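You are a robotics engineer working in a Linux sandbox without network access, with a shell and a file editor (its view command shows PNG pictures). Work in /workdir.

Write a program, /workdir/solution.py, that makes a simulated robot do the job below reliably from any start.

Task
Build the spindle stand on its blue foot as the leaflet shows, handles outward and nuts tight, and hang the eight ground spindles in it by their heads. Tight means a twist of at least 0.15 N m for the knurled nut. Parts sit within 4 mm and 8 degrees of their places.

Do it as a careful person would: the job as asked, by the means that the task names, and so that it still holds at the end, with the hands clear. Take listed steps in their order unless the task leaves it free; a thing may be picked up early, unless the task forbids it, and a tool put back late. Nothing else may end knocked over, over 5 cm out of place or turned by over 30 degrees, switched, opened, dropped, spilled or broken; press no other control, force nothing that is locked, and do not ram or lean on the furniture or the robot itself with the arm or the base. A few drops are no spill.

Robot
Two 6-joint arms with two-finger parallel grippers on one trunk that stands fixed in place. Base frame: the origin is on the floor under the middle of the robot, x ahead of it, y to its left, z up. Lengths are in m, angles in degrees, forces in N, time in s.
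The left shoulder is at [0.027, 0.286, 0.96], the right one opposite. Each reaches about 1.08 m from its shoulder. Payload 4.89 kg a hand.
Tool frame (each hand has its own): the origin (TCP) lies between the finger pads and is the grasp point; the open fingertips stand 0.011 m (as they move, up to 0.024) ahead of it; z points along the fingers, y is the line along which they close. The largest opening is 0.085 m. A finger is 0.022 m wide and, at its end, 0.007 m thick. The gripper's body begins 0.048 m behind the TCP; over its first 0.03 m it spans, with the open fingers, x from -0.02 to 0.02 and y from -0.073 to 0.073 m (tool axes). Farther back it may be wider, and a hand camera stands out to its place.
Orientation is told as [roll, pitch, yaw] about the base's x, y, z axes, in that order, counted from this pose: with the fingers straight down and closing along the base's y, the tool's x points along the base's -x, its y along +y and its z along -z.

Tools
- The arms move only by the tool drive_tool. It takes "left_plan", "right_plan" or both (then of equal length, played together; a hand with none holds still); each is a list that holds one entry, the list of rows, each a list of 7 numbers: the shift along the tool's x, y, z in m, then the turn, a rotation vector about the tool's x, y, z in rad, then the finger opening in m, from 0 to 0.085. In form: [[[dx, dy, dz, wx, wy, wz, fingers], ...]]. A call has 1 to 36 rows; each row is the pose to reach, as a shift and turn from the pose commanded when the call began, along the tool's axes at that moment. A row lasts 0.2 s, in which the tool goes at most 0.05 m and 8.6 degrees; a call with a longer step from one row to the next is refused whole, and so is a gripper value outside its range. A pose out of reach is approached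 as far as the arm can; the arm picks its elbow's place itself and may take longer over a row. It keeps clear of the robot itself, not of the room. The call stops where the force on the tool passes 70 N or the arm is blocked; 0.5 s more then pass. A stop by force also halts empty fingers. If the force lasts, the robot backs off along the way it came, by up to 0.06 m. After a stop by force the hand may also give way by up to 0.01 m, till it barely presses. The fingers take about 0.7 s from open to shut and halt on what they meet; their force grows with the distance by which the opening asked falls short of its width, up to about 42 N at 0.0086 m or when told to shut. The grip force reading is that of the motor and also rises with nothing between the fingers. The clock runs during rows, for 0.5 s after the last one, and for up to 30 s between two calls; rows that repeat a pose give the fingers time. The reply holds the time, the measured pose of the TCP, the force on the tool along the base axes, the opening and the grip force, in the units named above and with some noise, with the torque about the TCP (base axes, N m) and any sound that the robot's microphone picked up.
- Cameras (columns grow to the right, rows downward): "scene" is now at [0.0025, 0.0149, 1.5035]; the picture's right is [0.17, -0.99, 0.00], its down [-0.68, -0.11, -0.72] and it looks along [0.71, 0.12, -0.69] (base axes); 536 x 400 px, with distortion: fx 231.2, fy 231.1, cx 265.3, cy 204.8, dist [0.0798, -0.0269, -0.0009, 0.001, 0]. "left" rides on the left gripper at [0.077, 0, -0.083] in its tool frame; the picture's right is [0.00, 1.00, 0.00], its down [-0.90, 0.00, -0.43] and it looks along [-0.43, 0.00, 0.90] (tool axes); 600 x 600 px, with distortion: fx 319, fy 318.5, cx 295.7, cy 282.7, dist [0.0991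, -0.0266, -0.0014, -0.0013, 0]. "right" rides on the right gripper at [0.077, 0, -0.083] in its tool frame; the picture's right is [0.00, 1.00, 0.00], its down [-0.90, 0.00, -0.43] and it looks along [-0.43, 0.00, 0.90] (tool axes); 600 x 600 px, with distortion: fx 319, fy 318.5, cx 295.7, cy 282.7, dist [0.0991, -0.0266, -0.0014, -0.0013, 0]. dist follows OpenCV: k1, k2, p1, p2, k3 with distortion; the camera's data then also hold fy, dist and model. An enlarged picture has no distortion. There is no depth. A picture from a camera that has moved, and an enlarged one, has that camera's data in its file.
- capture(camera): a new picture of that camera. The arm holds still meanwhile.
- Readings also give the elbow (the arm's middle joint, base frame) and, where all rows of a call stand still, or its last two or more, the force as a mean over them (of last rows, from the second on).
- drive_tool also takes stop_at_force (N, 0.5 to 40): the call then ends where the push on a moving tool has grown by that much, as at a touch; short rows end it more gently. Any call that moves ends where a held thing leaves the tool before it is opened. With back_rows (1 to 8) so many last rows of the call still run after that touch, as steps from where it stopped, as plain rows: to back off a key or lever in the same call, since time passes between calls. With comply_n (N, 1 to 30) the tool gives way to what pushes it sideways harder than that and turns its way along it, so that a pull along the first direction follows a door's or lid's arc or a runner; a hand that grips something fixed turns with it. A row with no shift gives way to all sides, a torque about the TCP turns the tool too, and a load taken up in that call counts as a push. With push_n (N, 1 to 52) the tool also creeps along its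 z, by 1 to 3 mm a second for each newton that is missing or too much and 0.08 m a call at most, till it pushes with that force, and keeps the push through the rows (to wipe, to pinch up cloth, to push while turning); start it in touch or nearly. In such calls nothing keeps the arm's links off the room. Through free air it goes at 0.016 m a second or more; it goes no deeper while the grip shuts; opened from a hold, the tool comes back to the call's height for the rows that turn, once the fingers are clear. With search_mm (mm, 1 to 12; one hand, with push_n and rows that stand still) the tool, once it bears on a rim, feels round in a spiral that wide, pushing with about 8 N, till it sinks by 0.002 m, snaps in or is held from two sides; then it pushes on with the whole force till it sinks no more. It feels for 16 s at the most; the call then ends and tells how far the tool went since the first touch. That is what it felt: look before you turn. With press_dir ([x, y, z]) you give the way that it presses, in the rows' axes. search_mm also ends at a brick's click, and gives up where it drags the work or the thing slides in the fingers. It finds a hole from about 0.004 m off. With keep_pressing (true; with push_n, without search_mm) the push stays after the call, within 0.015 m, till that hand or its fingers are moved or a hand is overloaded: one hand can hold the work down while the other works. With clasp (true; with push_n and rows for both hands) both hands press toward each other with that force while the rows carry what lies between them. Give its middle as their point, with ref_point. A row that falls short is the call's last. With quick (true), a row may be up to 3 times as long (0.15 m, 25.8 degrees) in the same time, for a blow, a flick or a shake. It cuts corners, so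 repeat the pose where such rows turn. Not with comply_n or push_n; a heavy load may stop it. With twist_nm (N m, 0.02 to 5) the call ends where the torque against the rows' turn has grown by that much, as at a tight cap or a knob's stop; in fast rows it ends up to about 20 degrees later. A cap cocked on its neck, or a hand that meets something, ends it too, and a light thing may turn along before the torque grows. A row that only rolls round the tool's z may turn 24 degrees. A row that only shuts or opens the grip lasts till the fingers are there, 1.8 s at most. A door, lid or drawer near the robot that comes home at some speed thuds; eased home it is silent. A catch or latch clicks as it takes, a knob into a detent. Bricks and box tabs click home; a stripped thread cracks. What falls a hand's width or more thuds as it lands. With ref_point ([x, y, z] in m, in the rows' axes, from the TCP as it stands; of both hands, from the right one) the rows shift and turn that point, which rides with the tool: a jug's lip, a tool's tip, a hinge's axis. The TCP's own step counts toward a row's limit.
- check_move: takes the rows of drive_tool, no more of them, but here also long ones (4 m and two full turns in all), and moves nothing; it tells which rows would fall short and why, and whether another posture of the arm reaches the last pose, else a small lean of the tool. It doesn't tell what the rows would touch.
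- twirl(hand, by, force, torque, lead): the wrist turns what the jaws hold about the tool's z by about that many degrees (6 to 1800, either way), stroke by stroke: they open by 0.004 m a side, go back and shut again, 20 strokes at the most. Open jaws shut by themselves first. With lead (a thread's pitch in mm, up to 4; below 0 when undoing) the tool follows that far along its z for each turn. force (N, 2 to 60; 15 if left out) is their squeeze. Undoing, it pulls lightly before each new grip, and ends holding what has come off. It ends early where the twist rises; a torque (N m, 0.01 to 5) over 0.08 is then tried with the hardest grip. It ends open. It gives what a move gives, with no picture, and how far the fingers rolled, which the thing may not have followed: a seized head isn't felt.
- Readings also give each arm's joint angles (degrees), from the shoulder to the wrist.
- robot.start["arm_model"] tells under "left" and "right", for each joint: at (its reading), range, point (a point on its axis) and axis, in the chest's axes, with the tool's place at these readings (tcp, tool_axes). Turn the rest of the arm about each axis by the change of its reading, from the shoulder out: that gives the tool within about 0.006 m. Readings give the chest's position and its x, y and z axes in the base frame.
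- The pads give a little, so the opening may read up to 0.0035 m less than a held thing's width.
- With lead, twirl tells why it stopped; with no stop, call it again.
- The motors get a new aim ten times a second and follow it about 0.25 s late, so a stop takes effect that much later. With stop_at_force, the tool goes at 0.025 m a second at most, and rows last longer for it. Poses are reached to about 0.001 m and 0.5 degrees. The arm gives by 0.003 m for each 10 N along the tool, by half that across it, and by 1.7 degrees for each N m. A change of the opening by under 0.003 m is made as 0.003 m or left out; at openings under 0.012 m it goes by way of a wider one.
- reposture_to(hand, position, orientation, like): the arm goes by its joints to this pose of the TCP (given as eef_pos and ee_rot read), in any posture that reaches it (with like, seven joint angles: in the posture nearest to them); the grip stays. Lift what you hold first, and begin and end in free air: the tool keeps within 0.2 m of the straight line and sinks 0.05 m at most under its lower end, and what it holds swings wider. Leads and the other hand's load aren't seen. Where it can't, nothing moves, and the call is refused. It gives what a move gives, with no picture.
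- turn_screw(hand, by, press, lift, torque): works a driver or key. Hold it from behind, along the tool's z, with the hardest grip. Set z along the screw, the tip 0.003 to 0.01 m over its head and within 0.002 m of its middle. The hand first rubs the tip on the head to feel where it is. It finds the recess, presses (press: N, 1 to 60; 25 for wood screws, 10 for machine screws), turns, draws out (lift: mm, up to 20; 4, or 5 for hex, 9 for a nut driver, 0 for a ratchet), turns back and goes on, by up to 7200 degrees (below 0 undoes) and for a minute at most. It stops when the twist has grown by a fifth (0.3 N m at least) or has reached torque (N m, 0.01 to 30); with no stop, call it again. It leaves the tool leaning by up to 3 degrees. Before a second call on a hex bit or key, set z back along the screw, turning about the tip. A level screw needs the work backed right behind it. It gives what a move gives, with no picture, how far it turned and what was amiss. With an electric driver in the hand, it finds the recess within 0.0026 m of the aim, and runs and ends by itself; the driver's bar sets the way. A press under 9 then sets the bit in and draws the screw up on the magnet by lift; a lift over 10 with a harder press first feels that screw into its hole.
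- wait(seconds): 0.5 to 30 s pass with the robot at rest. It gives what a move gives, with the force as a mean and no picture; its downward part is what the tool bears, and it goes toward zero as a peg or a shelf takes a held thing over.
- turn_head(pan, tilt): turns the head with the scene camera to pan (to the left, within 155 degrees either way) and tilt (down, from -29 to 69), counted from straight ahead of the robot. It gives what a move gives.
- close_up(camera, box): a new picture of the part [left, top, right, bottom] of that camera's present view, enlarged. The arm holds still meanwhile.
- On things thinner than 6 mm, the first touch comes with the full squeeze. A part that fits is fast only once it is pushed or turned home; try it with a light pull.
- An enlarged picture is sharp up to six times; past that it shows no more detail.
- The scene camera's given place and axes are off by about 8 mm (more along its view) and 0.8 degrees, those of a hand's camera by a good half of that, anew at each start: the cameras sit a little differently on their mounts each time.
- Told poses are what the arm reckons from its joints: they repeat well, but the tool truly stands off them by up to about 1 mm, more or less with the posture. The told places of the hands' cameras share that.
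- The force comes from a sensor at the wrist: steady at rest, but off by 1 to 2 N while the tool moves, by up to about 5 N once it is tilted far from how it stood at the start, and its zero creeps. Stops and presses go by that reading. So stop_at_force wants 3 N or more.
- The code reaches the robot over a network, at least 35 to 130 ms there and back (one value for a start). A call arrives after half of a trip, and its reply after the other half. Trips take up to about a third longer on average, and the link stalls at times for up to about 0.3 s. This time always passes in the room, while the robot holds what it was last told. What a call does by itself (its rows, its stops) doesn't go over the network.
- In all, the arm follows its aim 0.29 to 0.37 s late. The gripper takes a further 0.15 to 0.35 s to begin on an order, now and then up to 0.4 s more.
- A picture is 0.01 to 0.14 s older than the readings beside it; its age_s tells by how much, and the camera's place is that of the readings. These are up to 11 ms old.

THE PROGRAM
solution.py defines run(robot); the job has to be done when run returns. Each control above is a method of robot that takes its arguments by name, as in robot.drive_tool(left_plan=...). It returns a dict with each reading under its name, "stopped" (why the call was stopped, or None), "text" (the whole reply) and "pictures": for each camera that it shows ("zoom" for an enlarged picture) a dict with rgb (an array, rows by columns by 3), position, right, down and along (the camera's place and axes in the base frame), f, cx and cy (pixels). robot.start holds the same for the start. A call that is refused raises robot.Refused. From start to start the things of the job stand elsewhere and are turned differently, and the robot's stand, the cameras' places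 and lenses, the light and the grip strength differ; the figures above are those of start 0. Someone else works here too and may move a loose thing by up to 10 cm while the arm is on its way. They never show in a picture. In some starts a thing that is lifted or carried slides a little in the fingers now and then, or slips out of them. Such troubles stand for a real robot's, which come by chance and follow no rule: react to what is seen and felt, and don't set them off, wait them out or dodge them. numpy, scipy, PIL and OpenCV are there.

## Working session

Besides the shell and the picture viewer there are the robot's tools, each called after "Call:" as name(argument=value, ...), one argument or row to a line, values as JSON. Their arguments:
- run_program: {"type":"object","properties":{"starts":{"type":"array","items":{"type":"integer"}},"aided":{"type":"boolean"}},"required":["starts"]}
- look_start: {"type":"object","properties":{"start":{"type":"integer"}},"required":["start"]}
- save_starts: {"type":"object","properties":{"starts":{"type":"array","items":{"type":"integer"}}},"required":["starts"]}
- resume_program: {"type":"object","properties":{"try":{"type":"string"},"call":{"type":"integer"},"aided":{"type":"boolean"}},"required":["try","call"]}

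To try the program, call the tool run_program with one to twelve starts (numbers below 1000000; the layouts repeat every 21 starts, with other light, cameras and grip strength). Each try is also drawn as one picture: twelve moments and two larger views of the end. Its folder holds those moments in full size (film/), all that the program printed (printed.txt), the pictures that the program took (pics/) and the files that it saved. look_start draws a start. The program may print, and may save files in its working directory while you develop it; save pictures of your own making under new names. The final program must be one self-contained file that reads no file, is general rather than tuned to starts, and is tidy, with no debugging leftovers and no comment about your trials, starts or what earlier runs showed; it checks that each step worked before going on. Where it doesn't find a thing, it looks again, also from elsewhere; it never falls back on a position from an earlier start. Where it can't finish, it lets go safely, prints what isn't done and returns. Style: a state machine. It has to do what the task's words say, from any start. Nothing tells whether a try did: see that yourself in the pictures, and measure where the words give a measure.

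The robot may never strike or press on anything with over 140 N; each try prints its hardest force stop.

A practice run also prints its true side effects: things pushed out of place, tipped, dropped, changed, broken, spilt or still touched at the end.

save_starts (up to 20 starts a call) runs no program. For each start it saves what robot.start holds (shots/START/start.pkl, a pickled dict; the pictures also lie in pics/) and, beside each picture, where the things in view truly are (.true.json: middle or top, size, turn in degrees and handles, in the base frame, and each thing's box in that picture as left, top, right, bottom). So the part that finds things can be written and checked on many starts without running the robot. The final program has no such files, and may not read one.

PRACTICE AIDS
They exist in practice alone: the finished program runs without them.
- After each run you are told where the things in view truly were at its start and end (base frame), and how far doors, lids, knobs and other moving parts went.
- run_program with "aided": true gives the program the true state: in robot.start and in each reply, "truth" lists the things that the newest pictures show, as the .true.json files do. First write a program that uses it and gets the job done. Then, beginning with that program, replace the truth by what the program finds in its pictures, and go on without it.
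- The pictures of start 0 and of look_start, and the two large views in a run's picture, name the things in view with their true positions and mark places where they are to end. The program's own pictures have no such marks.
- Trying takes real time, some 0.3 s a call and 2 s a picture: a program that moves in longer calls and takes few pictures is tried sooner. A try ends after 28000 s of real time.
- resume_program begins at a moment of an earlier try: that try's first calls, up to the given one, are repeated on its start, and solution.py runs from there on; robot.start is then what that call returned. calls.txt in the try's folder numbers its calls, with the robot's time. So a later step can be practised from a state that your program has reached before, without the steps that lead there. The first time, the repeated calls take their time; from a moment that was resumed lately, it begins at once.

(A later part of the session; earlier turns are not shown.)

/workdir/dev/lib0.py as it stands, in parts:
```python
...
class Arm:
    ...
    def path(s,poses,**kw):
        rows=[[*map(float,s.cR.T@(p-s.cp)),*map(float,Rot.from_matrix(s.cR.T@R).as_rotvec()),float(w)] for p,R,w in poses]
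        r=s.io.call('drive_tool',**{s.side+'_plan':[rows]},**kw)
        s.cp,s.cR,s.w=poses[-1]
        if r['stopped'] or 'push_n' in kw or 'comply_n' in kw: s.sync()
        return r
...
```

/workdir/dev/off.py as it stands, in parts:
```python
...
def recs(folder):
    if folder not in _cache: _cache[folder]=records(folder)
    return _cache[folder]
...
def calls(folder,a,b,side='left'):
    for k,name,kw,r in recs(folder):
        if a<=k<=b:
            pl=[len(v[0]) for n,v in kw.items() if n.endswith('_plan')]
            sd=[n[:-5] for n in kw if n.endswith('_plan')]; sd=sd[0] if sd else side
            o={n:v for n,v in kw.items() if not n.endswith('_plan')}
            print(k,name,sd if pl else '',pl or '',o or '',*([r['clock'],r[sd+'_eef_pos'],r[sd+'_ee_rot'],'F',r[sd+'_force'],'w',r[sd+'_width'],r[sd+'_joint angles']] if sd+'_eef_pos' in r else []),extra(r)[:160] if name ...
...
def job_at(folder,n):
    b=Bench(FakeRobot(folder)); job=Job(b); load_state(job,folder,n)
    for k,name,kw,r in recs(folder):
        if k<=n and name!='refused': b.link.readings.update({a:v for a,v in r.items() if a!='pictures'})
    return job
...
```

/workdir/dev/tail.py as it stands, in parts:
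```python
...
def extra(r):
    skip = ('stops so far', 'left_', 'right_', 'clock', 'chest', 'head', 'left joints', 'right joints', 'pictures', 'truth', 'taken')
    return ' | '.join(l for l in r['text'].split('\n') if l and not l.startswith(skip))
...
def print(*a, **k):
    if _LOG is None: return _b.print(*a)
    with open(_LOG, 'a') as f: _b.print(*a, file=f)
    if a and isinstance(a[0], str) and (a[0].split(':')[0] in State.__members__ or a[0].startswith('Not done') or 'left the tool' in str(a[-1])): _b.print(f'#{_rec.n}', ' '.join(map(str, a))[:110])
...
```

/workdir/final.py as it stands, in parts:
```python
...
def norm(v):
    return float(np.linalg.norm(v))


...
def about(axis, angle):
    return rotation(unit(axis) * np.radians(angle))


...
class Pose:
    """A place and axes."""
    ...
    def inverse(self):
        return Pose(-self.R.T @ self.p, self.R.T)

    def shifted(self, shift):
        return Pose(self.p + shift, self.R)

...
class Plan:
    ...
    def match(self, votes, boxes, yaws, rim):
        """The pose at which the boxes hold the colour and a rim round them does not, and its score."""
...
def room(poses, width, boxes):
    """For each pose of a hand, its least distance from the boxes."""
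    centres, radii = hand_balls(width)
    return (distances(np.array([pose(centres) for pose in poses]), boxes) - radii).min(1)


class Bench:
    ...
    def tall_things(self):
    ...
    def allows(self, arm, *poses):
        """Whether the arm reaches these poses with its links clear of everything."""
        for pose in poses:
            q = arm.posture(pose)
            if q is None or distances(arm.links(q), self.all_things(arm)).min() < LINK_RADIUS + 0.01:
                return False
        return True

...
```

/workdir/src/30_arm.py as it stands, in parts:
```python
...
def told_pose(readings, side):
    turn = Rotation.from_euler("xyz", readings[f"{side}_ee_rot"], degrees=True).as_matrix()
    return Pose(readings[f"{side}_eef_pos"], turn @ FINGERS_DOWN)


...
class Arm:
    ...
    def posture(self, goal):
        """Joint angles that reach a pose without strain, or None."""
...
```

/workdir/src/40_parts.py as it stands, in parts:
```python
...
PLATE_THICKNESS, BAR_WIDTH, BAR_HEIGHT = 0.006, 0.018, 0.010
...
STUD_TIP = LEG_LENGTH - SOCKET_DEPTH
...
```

View /workdir/pics/m.png

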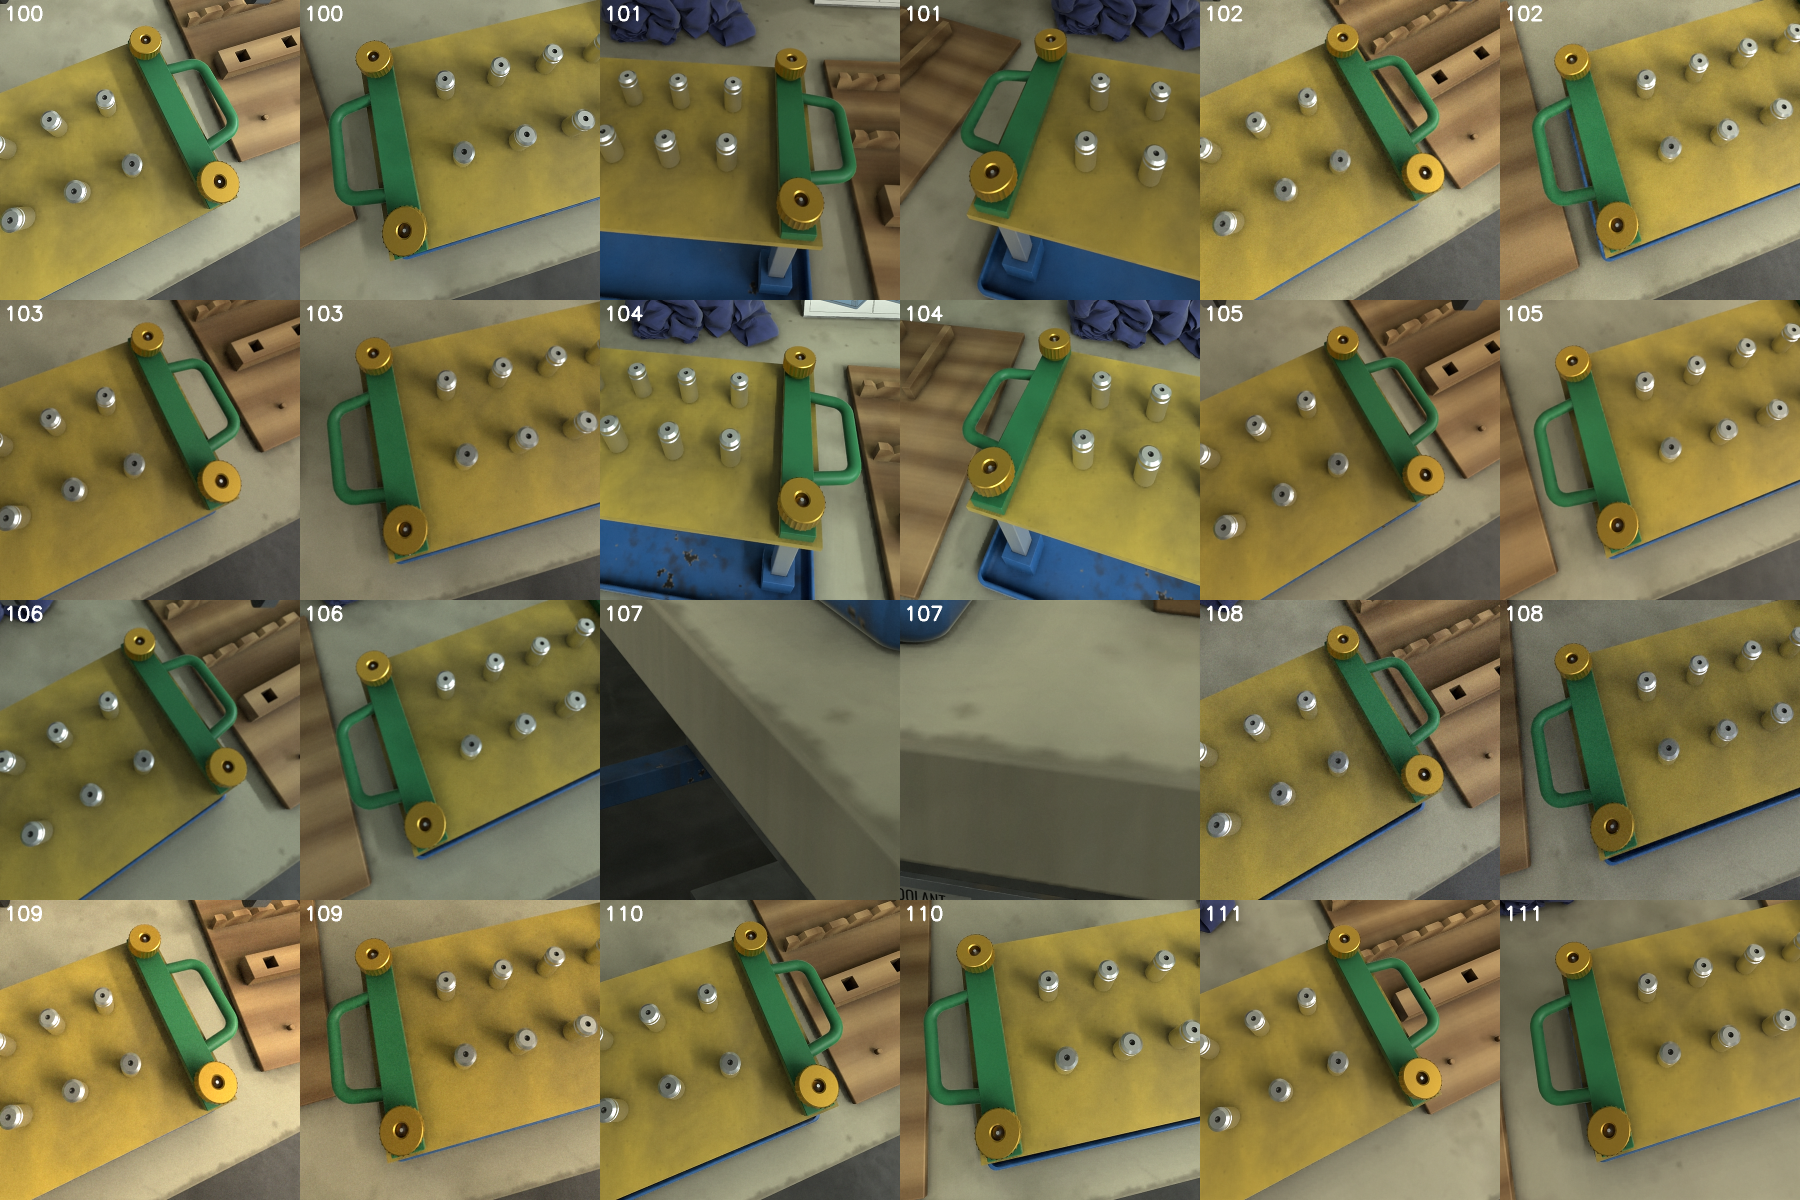

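```bash
cd /workdir && for s in 108 111 109; do echo "-- $s"; awk '/PLACE_FOOT t=/{p=1} /CALIBRATE_RIGHT t=/{p=0} p' runs/030_start$s/log.txt | cut -c1-250; done; echo; grep -B12 -A3 "SET_NUT: the left" runs/030_start107/log.txt | cut -c1-200;  python3 - <<'E'
exec(open('dev/off.py').read())
calls('030_start107',384,389)
for k,name,kw,r in recs('030_start107'):
    if k==388: start=told_pose(r,'left') if 'left_eef_pos' in r else start
    if k==386: start=told_pose(r,'left')
    if k==389:
        for i,row in enumerate(kw['left_plan'][0]): print(i+1,start(row[:3]).round(3),end='; ')
b=job_at('030_start107',389).bench; print(b.stand.p,b.rack.p)
job=job_at('030_start106',213); b=job.bench
for st in (b.stand,Pose([0.726,0.1233,0.7738],about(Z,-86.6431))):
  for turn in (0,180):
    over=st@Pose((STUD_TIP + PLATE_THICKNESS + 0.008) * Z, about(Z, turn))
    hands = [(over @ job.held.inverse()).shifted(-down * Z) for down in (0.0, 0.04)]
    print(st.p,st.yaw,turn,[None if b.left.posture(h) is None else np.degrees(b.left.posture(h)).round(0) for h in hands],b.allows(b.left,*hands),room(hands,0.03,b.tall_things()))
print(np.degrees(b.left.easy))
E
```

```text
-- 108
== #29 PLACE_FOOT t=47 real=52 cpu=8
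#32 foot [0.7476 0.1574 0.7725] -26.2256 0.8984 0.95
#44 slid 0.0 [-0.13  0.    0.01]
#46 the foot stuck
PLACE_FOOT: the foot stuck
== #46 RECOVER t=76 real=83 cpu=9
#50 foot [0.6866 0.1511 0.7728] -69.0718 0.8928 0.9545
== #50 PLACE_FOOT t=88 real=93 cpu=10
#53 foot [0.6864 0.1512 0.7724] -69.0963 0.935 0.9875
#63 slid 0.0239 [-0.1  -0.03  0.32]
#68 foot [0.7099 0.1678 0.7726] -89.336 0.947 0.9562
-- 111
== #30 PLACE_FOOT t=47 real=50 cpu=8
#33 foot [0.6981 0.1756 0.773 ] -4.0383 0.901 0.95
#44 slid 0.0 [0.07 0.03 0.01]
#46 the foot stuck
PLACE_FOOT: the foot stuck
== #46 RECOVER t=82 real=112 cpu=9
#50 foot [0.7709 0.2127 0.7732] -74.076 0.9533 0.925
== #50 PLACE_FOOT t=92 real=121 cpu=10
#53 foot [0.7705 0.2129 0.773 ] -74.088 0.9301 0.9875
#66 slid 0.024 [ 0.01 -0.28  0.2 ]
#71 foot [0.6996 0.1867 0.7731] -89.9233 0.9467 0.9625
-- 109
== #30 PLACE_FOOT t=48 real=56 cpu=8
#33 foot [0.8262 0.1685 0.7732] -151.7985 0.8943 0.9875
#39 the foot is no longer where it was
PLACE_FOOT: the foot is no longer where it was
== #39 RECOVER t=60 real=67 cpu=9
#43 foot [0.7718 0.1572 0.7732] -151.7672 0.7728 0.8917
== #43 PLACE_FOOT t=71 real=77 cpu=10
#46 foot [0.772  0.1575 0.7733] -151.7513 0.8908 0.9688
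#57 slid 0.0239 [ 0.05 -0.09  0.04]
#62 foot [0.7448 0.19   0.7734] -89.882 0.9456 0.9438

#378     nut guess [-0.0404  0.037   0.9985] 0.2 -> [-0.0273 -0.034   0.999 ] 0.01 0.74
#378     nut guess [ 0.1046  0.0892 -0.9905] 0.28 -> [ 0.0677  0.0685 -0.9954] 0.06 0.43
#378     nut guess [-0.7357 -0.3554  0.5765] 0.31 -> [-0.7685 -0.332   0.547 ] 0.6 0.21
#378     nut guess [ 0.622   0.4402 -0.6475] 0.34 -> [ 0.6276  0.4146 -0.659 ] 0.31 0.21
#378     nut guess [-0.9051 -0.4106  0.1105] 0.37 -> [-0.906  -0.3961  0.1492] 0.18 0.15
#378     nut guess [ 0.8607  0.0257 -0.5085] 0.38 -> [ 0.8502  0.0189 -0.5261] 0.14 0.19
#378 nut [ 0.6888 -0.1666  0.7596] [-0.0273 -0.034   0.999 ] 2.502 0.7438
== #378 FETCH_NUT t=907 real=1204 cpu=37
#383 nut close [ 1.4137 -2.9276  0.    ] 0.9605
== #387 SET_NUT t=924 real=1218 cpu=37
   [389 drive_tool] heard: thud | stopped in row 17 (left hand): the held thing left the tool; the commanded pose is now the measured one
#389 the left arm was stopped: stopped in row 17 (left hand): the held thing left the tool; the commanded pose is now the measured one
SET_NUT: the left arm was stopped: stopped in row 17 (left hand): the held thing left the tool; the commanded pose is now the measured one
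== #389 RECOVER t=928 real=1224 cpu=37
   [390 drive_tool] heard: thud, thud, thud
   [391 drive_tool] heard: thud
384 drive_tool left [3]  919.2 [0.6904, -0.1692, 0.8087] [0.1, 0.0, -43.0] F [1.3, -1.3, -0.3] w 0.0302 [34.2, 62.1, 0.0, 43.9, 106.0, 90.1, -8.8] 
385 drive_tool left [3] {'stop_at_force': 6} 921.3 [0.6902, -0.1699, 0.7784] [0.1, 0.0, -43.0] F [0.4, -0.8, -0.4] w 0.0302 [34.2, 64.0, 0.0, 44.9, 108.8, 90.1, -8.8] 
386 drive_tool left [1]  922.5 [0.6902, -0.1699, 0.7783] [0.1, 0.0, -43.0] F [0.7, -1.0, -0.3] w 0.0212 [34.2, 63.9, 0.0, 44.9, 108.8, 90.1, -8.8] 
387 drive_tool left [4]  924.0 [0.6905, -0.1699, 0.8087] [0.1, 0.0, -43.0] F [1.2, -1.0, -0.7] w 0.0212 [34.2, 62.2, 0.0, 43.7, 105.9, 90.1, -8.8] 
388 check_move left [30]  every row is in reach
389 drive_tool left [30]  928.4 [0.6913, 0.039, 0.9592] [-0.3, -0.1, -29.2] F [0.9, -0.8, -0.3] w 0.0 [20.5, 35.5, 0.0, 70.0, 105.5, 89.7, -8.7] heard: thud | stopped in row 17 (left hand): the held thing left the tool; the commanded pose is now the measured one
1 [ 0.69  -0.17   0.786]
2 [ 0.69  -0.17   0.786]
3 [ 0.69  -0.146  0.787]
4 [ 0.69  -0.122  0.787]
5 [ 0.69  -0.11   0.791]
6 [ 0.69  -0.099  0.803]
7 [ 0.69  -0.087  0.815]
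8 [ 0.69  -0.075  0.827]
9 [ 0.691 -0.063  0.839]
10 [ 0.691 -0.051  0.851]
11 [ 0.691 -0.039  0.863]
12 [ 0.691 -0.027  0.875]
13 [ 0.691 -0.015  0.887]
14 [ 0.691 -0.004  0.899]
15 [0.691 0.008 0.911]
16 [0.691 0.02  0.923]
17 [0.691 0.044 0.931]
18 [0.691 0.068 0.931]
19 [0.691 0.091 0.931]
20 [0.691 0.115 0.931]
21 [0.691 0.139 0.931]
22 [0.691 0.163 0.931]
23 [0.691 0.186 0.931]
24 [0.692 0.21  0.931]
25 [0.692 0.234 0.931]
26 [0.692 0.258 0.925]
27 [0.692 0.258 0.925]
28 [0.692 0.258 0.917]
29 [0.692 0.258 0.917]
30 [0.692 0.258 0.917]
[0.7413 0.1628 0.7732] [ 0.7926 -0.1459  0.7486]
[0.7235 0.1227 0.7728] -86.88241311042879 0 [array([ 22.,  56., 112., 258., 115., -90.]), array([ 22.,  62., 110., 262., 115., -90.])] True [0.047 0.047]
[0.7235 0.1227 0.7728] -86.88241311042879 180 [None, None] False [0.0468 0.0468]
[0.726  0.1233 0.7738] -86.64309999991336 0 [array([ 22.,  56., 112., 258., 115., -90.]), array([ 22.,  62., 110., 261., 115., -90.])] False [0.0467 0.0467]
[0.726  0.1233 0.7738] -86.64309999991336 180 [None, None] False [0.0441 0.0441]
[[-165.  165.]
 [ -90.  107.]
 [  16.  150.]
 [ -63.  270.]
 [  22.  138.]
 [-169.  169.]]
```

```bash
cd /workdir && cat > dev/dl.py <<'E'
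exec(open('dev/off.py').read())
import re
for f in sorted(glob.glob('runs/0[1-9]*_start*')):
    f=f.split('/')[1]
    if f<sys.argv[1] or not os.path.exists(f'runs/{f}/log.txt'): continue
    st=None; L=open(f'runs/{f}/log.txt').read().split('\n')
    for i,l in enumerate(L):
        if l.startswith('=='): st=l.split()[2]
        m=re.match(r'#(\d+) the .*(left the tool|has left the hand)',l)
        if m:
            n=int(m[1]); R=[x for x in recs(f) if x[0]<=n and x[1]=='drive_tool']; k,name,kw,r=R[-1]
            side='left' if 'left_plan' in kw else 'right'
            row=re.search(r'row (\d+)',l)
            print(f,n,st,side,r[side+'_eef_pos'],'row',row and row[1],'of',len(kw[side+'_plan'][0]), 'end:',[x for x in L if x.startswith('Not done')])
E
python3 dev/dl.py 024; grep -l "" runs/0*/printed.txt | wc -l; cat runs/030_start107/printed.txt | tail -3; ls runs/025_start42/ | grep -v ^i0
```

```text
025_start43 272 TURN_NUT right [0.6162, -0.1141, 0.7993] row 25 of 25 end: []
025_start43 442 SET_NUT left [0.6483, 0.2241, 0.9476] row None of 30 end: []
025_start47 195 SEAT_PLATE left [0.6734, 0.2231, 0.9124] row None of 23 end: []
025_start48 360 SET_NUT left [0.6589, -0.0277, 0.8667] row 5 of 19 end: []
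025_start48 512 SET_NUT left [0.6152, -0.0321, 0.8661] row 7 of 28 end: []
025_start49 190 SEAT_PLATE left [0.6751, 0.173, 0.9133] row None of 26 end: ['Not done: 1 x plate, 2 x handle, 4 x nut, 8 x spindle']
030_start104 232 SEAT_HANDLE left [0.6874, 0.3645, 0.9243] row 6 of 25 end: []
030_start104 323 FETCH_NUT left [0.6513, -0.0913, 0.8073] row None of 4 end: []
030_start107 389 SET_NUT left [0.6913, 0.039, 0.9592] row 17 of 30 end: ['Not done: 1 x nut, 8 x spindle']
70
#1019 FIND_NUT: the nut could not be made out
#1090 FIND_NUT: the nut could not be made out
#1090 Not done: 1 x nut, 8 x spindle
calls.txt
film
film.png
log.txt
pics
printed.txt
rec.pkl
solution.py
states.pkl
```

```bash
cd /workdir && ls runs | sed 's/_start.*//' | uniq -c | tr '\n' ' '; for f in runs/02[0-8]_start*; do g=$f/log.txt; [ -f $g ] || g=$f/printed.txt; grep -H -E "left the tool|has left the hand|slipped|dropped" $g | grep -v -E "^\S+\s+\[" | cut -c1-150; done | head -50; for s in 43 48; do grep -E "^== |Not done|^[A-Z_]+:" runs/025_start$s/log.txt | tail -4; done
```

```text
      1 002       1 003       1 004       1 005       1 006       1 007       1 008       1 009       1 010       1 011       1 012       1 013       1 014       1 015       1 016       1 017       1 018       2 019       1 020       2 022       8 023      12 024      12 025       1 026       1 027      12 028      12 029      12 030 runs/022_start4/printed.txt:GIVE_UP: the left arm was stopped: stopped in row 5 (left hand): the held thing left the tool; the commanded pose is now t
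runs/024_start33/log.txt:SET_NUT: the left arm was stopped: stopped in row 12 (left hand): the held thing left the tool; the commanded pose is now the
runs/024_start36/log.txt:PASS_SPINDLE: the right arm was stopped: stopped in row 12 (right hand): the held thing left the tool; the commanded pose is 
runs/024_start38/log.txt:TURN_NUT: the right arm was stopped: stopped in row 13 (right hand): the held thing left the tool; the commanded pose is now 
runs/025_start43/log.txt:#272 the right arm was stopped: stopped in row 25 (right hand): the held thing left the tool; the commanded pose is now the m
runs/025_start43/log.txt:TURN_NUT: the right arm was stopped: stopped in row 25 (right hand): the held thing left the tool; the commanded pose is now 
runs/025_start43/log.txt:#442 the nut has left the hand
runs/025_start43/log.txt:SET_NUT: the nut has left the hand
runs/025_start47/log.txt:#195 the plate has left the hand
runs/025_start47/log.txt:SEAT_PLATE: the plate has left the hand
runs/025_start48/log.txt:#360 the left arm was stopped: stopped in row 5 (left hand): the held thing left the tool; the commanded pose is now the meas
runs/025_start48/log.txt:SET_NUT: the left arm was stopped: stopped in row 5 (left hand): the held thing left the tool; the commanded pose is now the 
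runs/025_start48/log.txt:#512 the left arm was stopped: stopped in row 7 (left hand): the held thing left the tool; the commanded pose is now the meas
runs/025_start48/log.txt:SET_NUT: the left arm was stopped: stopped in row 7 (left hand): the held thing left the tool; the commanded pose is now the 
runs/025_start49/log.txt:#190 the plate has left the hand
runs/025_start49/log.txt:SEAT_PLATE: the plate has left the hand
runs/028_start2/log.txt:#258 setback the plate has left the hand
runs/028_start7/log.txt:SEAT_LEG: the left arm was stopped: stopped in row 15 (left hand): the held thing left the tool; the commanded pose is now the
== #850 PASS_SPINDLE t=2007 real=2674 cpu=56
== #861 HANG_SPINDLE t=2024 real=2689 cpu=56
== #873 INSPECT t=2044 real=2714 cpu=57
== #882 FINISH t=2055 real=2722 cpu=57
== #856 PASS_SPINDLE t=1982 real=2676 cpu=58
== #867 HANG_SPINDLE t=1999 real=2691 cpu=58
== #879 INSPECT t=2019 real=2719 cpu=59
== #893 FINISH t=2034 real=2731 cpu=60
```

```bash
cd /workdir && cat > dev/l1.py <<'E'
exec(open('dev/off.py').read())
for f in ('024_start33','024_start38','025_start43','025_start48'):
    R=recs(f)
    ev=[k for k,name,kw,r in R if name=='drive_tool' and 'left the tool' in r['text']]+([442] if f=='025_start43' else [])
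    for n in ev:
        k,name,kw,r=[x for x in R if x[0]==n and x[1]!='refused'][0]; side='left' if 'left_plan' in kw else 'right'
        print(f,n,side,r[side+'_eef_pos'],extra(r)[:60],'|',[extra(x[3])[:40] for x in R if n<x[0]<n+3])
        before=[[t['centre'] for t in r['truth'] if 'nut' in t['name']] for k,name,kw,r in R if k<n and r.get('truth') and r.get('pictures')]
        known=[c for b in before[-12:] for c in b]
        out=[]
        for k,name,kw,r in R:
            if n<k<n+45 and r.get('truth') and r.get('pictures'):
                for t in r['truth']:
                    if 'nut' in t['name'] and all(norm(np.array(t['centre'])-c)>0.004 for c in known+[o[1] for o in out]): out.append((k,np.array(t['centre']),t['tilt']))
        print('    ->',out[:3])
E
python3 dev/l1.py; awk '/^== #323/{p=1} p' runs/030_start104/log.txt | grep -v -E "hangs|on stud|guess" | head -24 | cut -c1-200; grep -B5 "#323 the nut" runs/030_start104/log.txt | cut -c1-160
```

```text
024_start33 406 left [0.611, 0.017, 1.0087] heard: thud | stopped in row 12 (left hand): the held thing  | ['heard: thud, thud, thud, thud', '']
    -> []
024_start38 277 right [0.5784, -0.0736, 0.9825] heard: thud | stopped in row 13 (right hand): the held thing | ['', '']
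    -> []
025_start43 272 right [0.6162, -0.1141, 0.7993] stopped in row 25 (right hand): the held thing left the tool | ['', '']
    -> []
025_start43 440 left [0.6441, -0.2086, 0.8081] stopped in row 4 (left hand): the held thing left the tool;  | ['every row is in reach', '']
    -> []
025_start43 442 left [0.6483, 0.2241, 0.9476]  | ['', '']
    -> []
025_start48 360 left [0.6589, -0.0277, 0.8667] stopped in row 5 (left hand): the held thing left the tool;  | ['', '']
    -> []
025_start48 512 left [0.6152, -0.0321, 0.8661] stopped in row 7 (left hand): the held thing left the tool;  | ['', '']
    -> []
== #323 RECOVER t=503 real=539 cpu=34
#330 rack [ 0.7265 -0.1813  0.7487] 2.0 0.763
#335 stand by yellow 0.9468 [0.723  0.1394 0.8787] -90.3185 0.8056
#339 review [0, 1, 2, 3] True [-1, 1] [] [] []
== #339 FIND_NUT t=531 real=565 cpu=35
#344 rack by block [ 0.0984 -0.1477  0.    ] 0.0062 0.7604
#344 nuts [array([ 0.6526, -0.0934,  0.7567]), array([ 0.6626, -0.1294,  0.7567]), array([ 0.6586, -0.2134,  0.7567]), array([ 0.6546, -0.3494,  0.7567])]
#353 nut [ 0.6513 -0.0947  0.7608] [-0.0026 -0.0117  0.9999] 0.6869 0.7457
== #353 FETCH_NUT t=552 real=585 cpu=36
#358 nut close [-0.6458  2.7467  0.    ] 0.9733
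== #363 SET_NUT t=570 real=601 cpu=36
#366 stand by plate [-0.232  -0.0131  0.    ] 0.2905 0.9474
#367 nut in hand [ 0.4205  0.325  -0.0002]
== #372 TIGHTEN_NUT t=584 real=622 cpu=37
#373 twirled 1040.0 None
#374 twirled 900.0 None
#375 twirled 202.0 the twist at the wrist rose to the torque asked for
#378 stand by plate [-0.0548  0.4814  0.    ] 0.1166 0.885
#384 pulled 0.26 True 12.5053
== #386 FIND_NUT t=763 real=945 cpu=37
#391 rack by block [-0.0893 -0.2837  0.    ] 0.0943 0.7396
#391 nuts [array([ 0.6627, -0.1295,  0.7567]), array([ 0.6547, -0.3495,  0.7567]), array([ 0.6587, -0.2135,  0.7567])]
#400 nut [ 0.6602 -0.1321  0.7603] [-0.0244 -0.0339  0.9991] 2.395 0.7913
== #400 FETCH_NUT t=783 real=963 cpu=38
#314     nut guess [-0.3961 -0.8578  0.3275] 0.37 -> [-0.3693 -0.8759  0.3104] 0.32 0.16
#314     nut guess [ 0.8607  0.0257 -0.5085] 0.4 -> [ 0.8404  0.0064 -0.5419] 0.14 0.24
#314 nut [ 0.6523 -0.094   0.76  ] [-0.0457 -0.0325  0.9984] 3.2143 0.752
== #314 FETCH_NUT t=486 real=523 cpu=34
#319 nut close [-0.9718  2.5016  0.    ] 0.9868
#323 the nut has left the hand
```

```bash
cd /workdir && grep -E "^#[0-9]+ nuts? \[|left the tool; the commanded pose is now the measured one$|has left" runs/025_start48/log.txt | grep -v "^SET" | cut -c1-210 | awk '/#360/{p=1} p' | head -16; echo; grep -E "^#[0-9]+ nuts? \[|has left" runs/025_start43/log.txt | cut -c1-210 | head -30; python3 - <<'E'
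exec(open('dev/off.py').read())
calls('025_start48',357,361);calls('025_start48',509,513)
E
```

```text
#360 the left arm was stopped: stopped in row 5 (left hand): the held thing left the tool; the commanded pose is now the measured one
#381 nuts [array([ 0.6652, -0.0194,  0.7565]), array([ 0.6612, -0.2074,  0.7565]), array([ 0.6072, -0.0974,  0.7565])]
#390 nut [ 0.6651 -0.0192  0.7566] [ 0.0486  0.0302 -0.9984] 176.721 0.8439
#415 nut [ 0.6311 -0.0188  0.762 ] [ 0.9981 -0.059   0.0158] 89.0953 0.8856
#441 nut [ 0.7083 -0.1439  0.7863] [-0.0335 -0.0351  0.9988] 2.7798 0.7665
#464 nut [ 0.6649 -0.0201  0.7615] [-0.0443 -0.0226  0.9988] 2.8528 0.8124
#491 nuts [array([ 0.6614, -0.2069,  0.7565]), array([ 0.6074, -0.0989,  0.7565])]
#500 nut [ 0.6052 -0.0992  0.7612] [ 0.0007 -0.0306  0.9995] 1.7528 0.7746
#512 the left arm was stopped: stopped in row 7 (left hand): the held thing left the tool; the commanded pose is now the measured one
#533 nuts [array([ 0.6595, -0.207 ,  0.7565]), array([ 0.6115, -0.057 ,  0.7565])]
#542 nut [ 0.6098 -0.0597  0.7613] [ 0.0044 -0.0297  0.9995] 1.7219 0.7504
#571 nuts [array([ 0.6611, -0.207 ,  0.7565])]
#580 nut [ 0.6584 -0.2068  0.7612] [-0.0295 -0.0346  0.999 ] 2.606 0.744

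#253 nuts [array([ 0.6836, -0.2564,  0.757 ]), array([ 0.6636, -0.1544,  0.757 ]), array([ 0.6456, -0.2104,  0.757 ]), array([ 0.5756, -0.1124,  0.757 ])]
#262 nut [ 0.5739 -0.1096  0.7453] [ 0.0586  0.0436 -0.9973] 175.8109 0.8602
#292 nuts [array([ 0.6832, -0.2562,  0.757 ]), array([ 0.6632, -0.1542,  0.757 ]), array([ 0.6452, -0.2102,  0.757 ]), array([ 0.6512, -0.1162,  0.757 ])]
#301 nut [ 0.6493 -0.1169  0.7559] [ 0.0182  0.0114 -0.9998] 178.7711 0.8576
#327 nut [ 0.6339 -0.1195  0.761 ] [ 0.9652 -0.2615  0.0083] 89.5262 0.703
#352 nut [ 0.6334 -0.1197  0.7602] [-0.0221 -0.0377  0.999 ] 2.5026 0.8331
#382 nuts [array([ 0.6836, -0.2563,  0.757 ]), array([ 0.6616, -0.1543,  0.757 ]), array([ 0.6456, -0.2103,  0.757 ])]
#391 nut [ 0.6612 -0.1561  0.7603] [-0.035  -0.0359  0.9987] 2.8756 0.785
#419 nuts [array([ 0.6833, -0.2563,  0.757 ]), array([ 0.6453, -0.2103,  0.757 ])]
#428 nut [ 0.6441 -0.2102  0.7603] [-0.0078 -0.0108  0.9999] 0.7639 0.7793
#442 the nut has left the hand
SET_NUT: the nut has left the hand
#463 nuts [array([ 0.6832, -0.2564,  0.757 ]), array([ 0.6452, -0.2104,  0.757 ])]
#472 nut [ 0.6437 -0.2099  0.7605] [-0.0322 -0.0319  0.999 ] 2.5982 0.8076
#500 nuts [array([ 0.6832, -0.2562,  0.757 ])]
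#509 nut [ 0.6811 -0.2563  0.7603] [-0.0353 -0.024   0.9991] 2.447 0.8014
#533 nut [ 0.6685 -0.1203  0.7605] [-0.0099 -0.0096  0.9999] 0.7922 0.804
#558 nuts [array([ 0.6495, -0.184 ,  0.757 ])]
#567 nut [ 0.6479 -0.1849  0.7601] [-0.0251 -0.0256  0.9994] 2.0548 0.795
357 drive_tool left [1]  699.2 [0.6395, -0.0524, 0.7774] [-0.2, -0.1, -39.1] F [-1.2, -0.9, 0.7] w 0.0217 [28.8, 47.8, 0.0, 77.4, 125.3, 89.8, -10.3] 
358 drive_tool left [4]  700.8 [0.6403, -0.0524, 0.8076] [-0.2, -0.1, -39.1] F [-0.4, -0.3, -0.7] w 0.0217 [28.8, 45.6, 0.0, 76.5, 122.1, 89.8, -10.3] 
359 check_move left [19]  every row is in reach
360 drive_tool left [19]  702.6 [0.6589, -0.0277, 0.8667] [-0.1, -0.1, -36.9] F [-0.7, -0.6, 0.2] w 0.0 [26.4, 41.5, 0.0, 74.2, 115.8, 89.9, -10.5] stopped in row 5 (left hand): the held thing left the tool; the commanded pose is now the measured one
361 drive_tool left [1]  703.9 [0.6591, -0.0277, 0.8668] [-0.1, -0.2, -36.8] F [-0.6, -0.5, -0.4] w 0.0121 [26.4, 41.5, 0.0, 74.1, 115.8, 89.9, -10.4] 
509 drive_tool left [1]  1127.4 [0.6068, -0.1007, 0.7775] [-0.1, -0.1, -43.4] F [-1.0, -0.4, 1.5] w 0.0217 [33.3, 48.7, 0.0, 75.7, 124.4, 89.9, -10.1] 
510 drive_tool left [4]  1128.9 [0.6066, -0.1003, 0.8075] [-0.1, -0.1, -43.4] F [-0.4, 0.0, -0.7] w 0.0217 [33.3, 46.4, 0.0, 75.0, 121.4, 89.9, -10.1] 
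511 check_move left [28]  every row is in reach
512 drive_tool left [28]  1131.3 [0.6152, -0.0321, 0.8661] [0.0, -0.2, -38.0] F [0.1, -0.4, 0.3] w 0.0 [28.4, 37.5, 0.0, 81.3, 119.0, 90.0, -9.6] stopped in row 7 (left hand): the held thing left the tool; the commanded pose is now the measured one
513 drive_tool left [1]  1132.6 [0.6154, -0.0319, 0.8665] [0.0, -0.2, -38.0] F [0.0, -0.6, 0.4] w 0.0121 [28.4, 37.5, 0.0, 81.2, 118.9, 90.0, -9.6] 
```

```bash
cd /workdir; ls; wc -l src/*.py; diff -r src src_030 && echo same; ls runs | tail -20
```

```text
__pycache__
dev
final.py
pics
runs
shots
solution.py
src
src_024
src_025
src_028
src_030
start0
tab.py
   121 src/10_base.py
   410 src/20_view.py
   264 src/30_arm.py
   181 src/40_parts.py
   333 src/50_bench.py
    68 src/55_hands.py
   199 src/57_rods.py
    97 src/60_foot.py
   181 src/62_legs.py
   147 src/64_plate.py
   122 src/66_handles.py
   380 src/68_nuts.py
   183 src/70_spindles.py
    81 src/80_review.py
   318 src/90_job.py
  3085 total
same
029_start67
029_start68
029_start69
029_start70
029_start71
029_start72
029_start73
029_start74
030_start100
030_start101
030_start102
030_start103
030_start104
030_start105
030_start106
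030_start107
030_start108
030_start109
030_start110
030_start111
```

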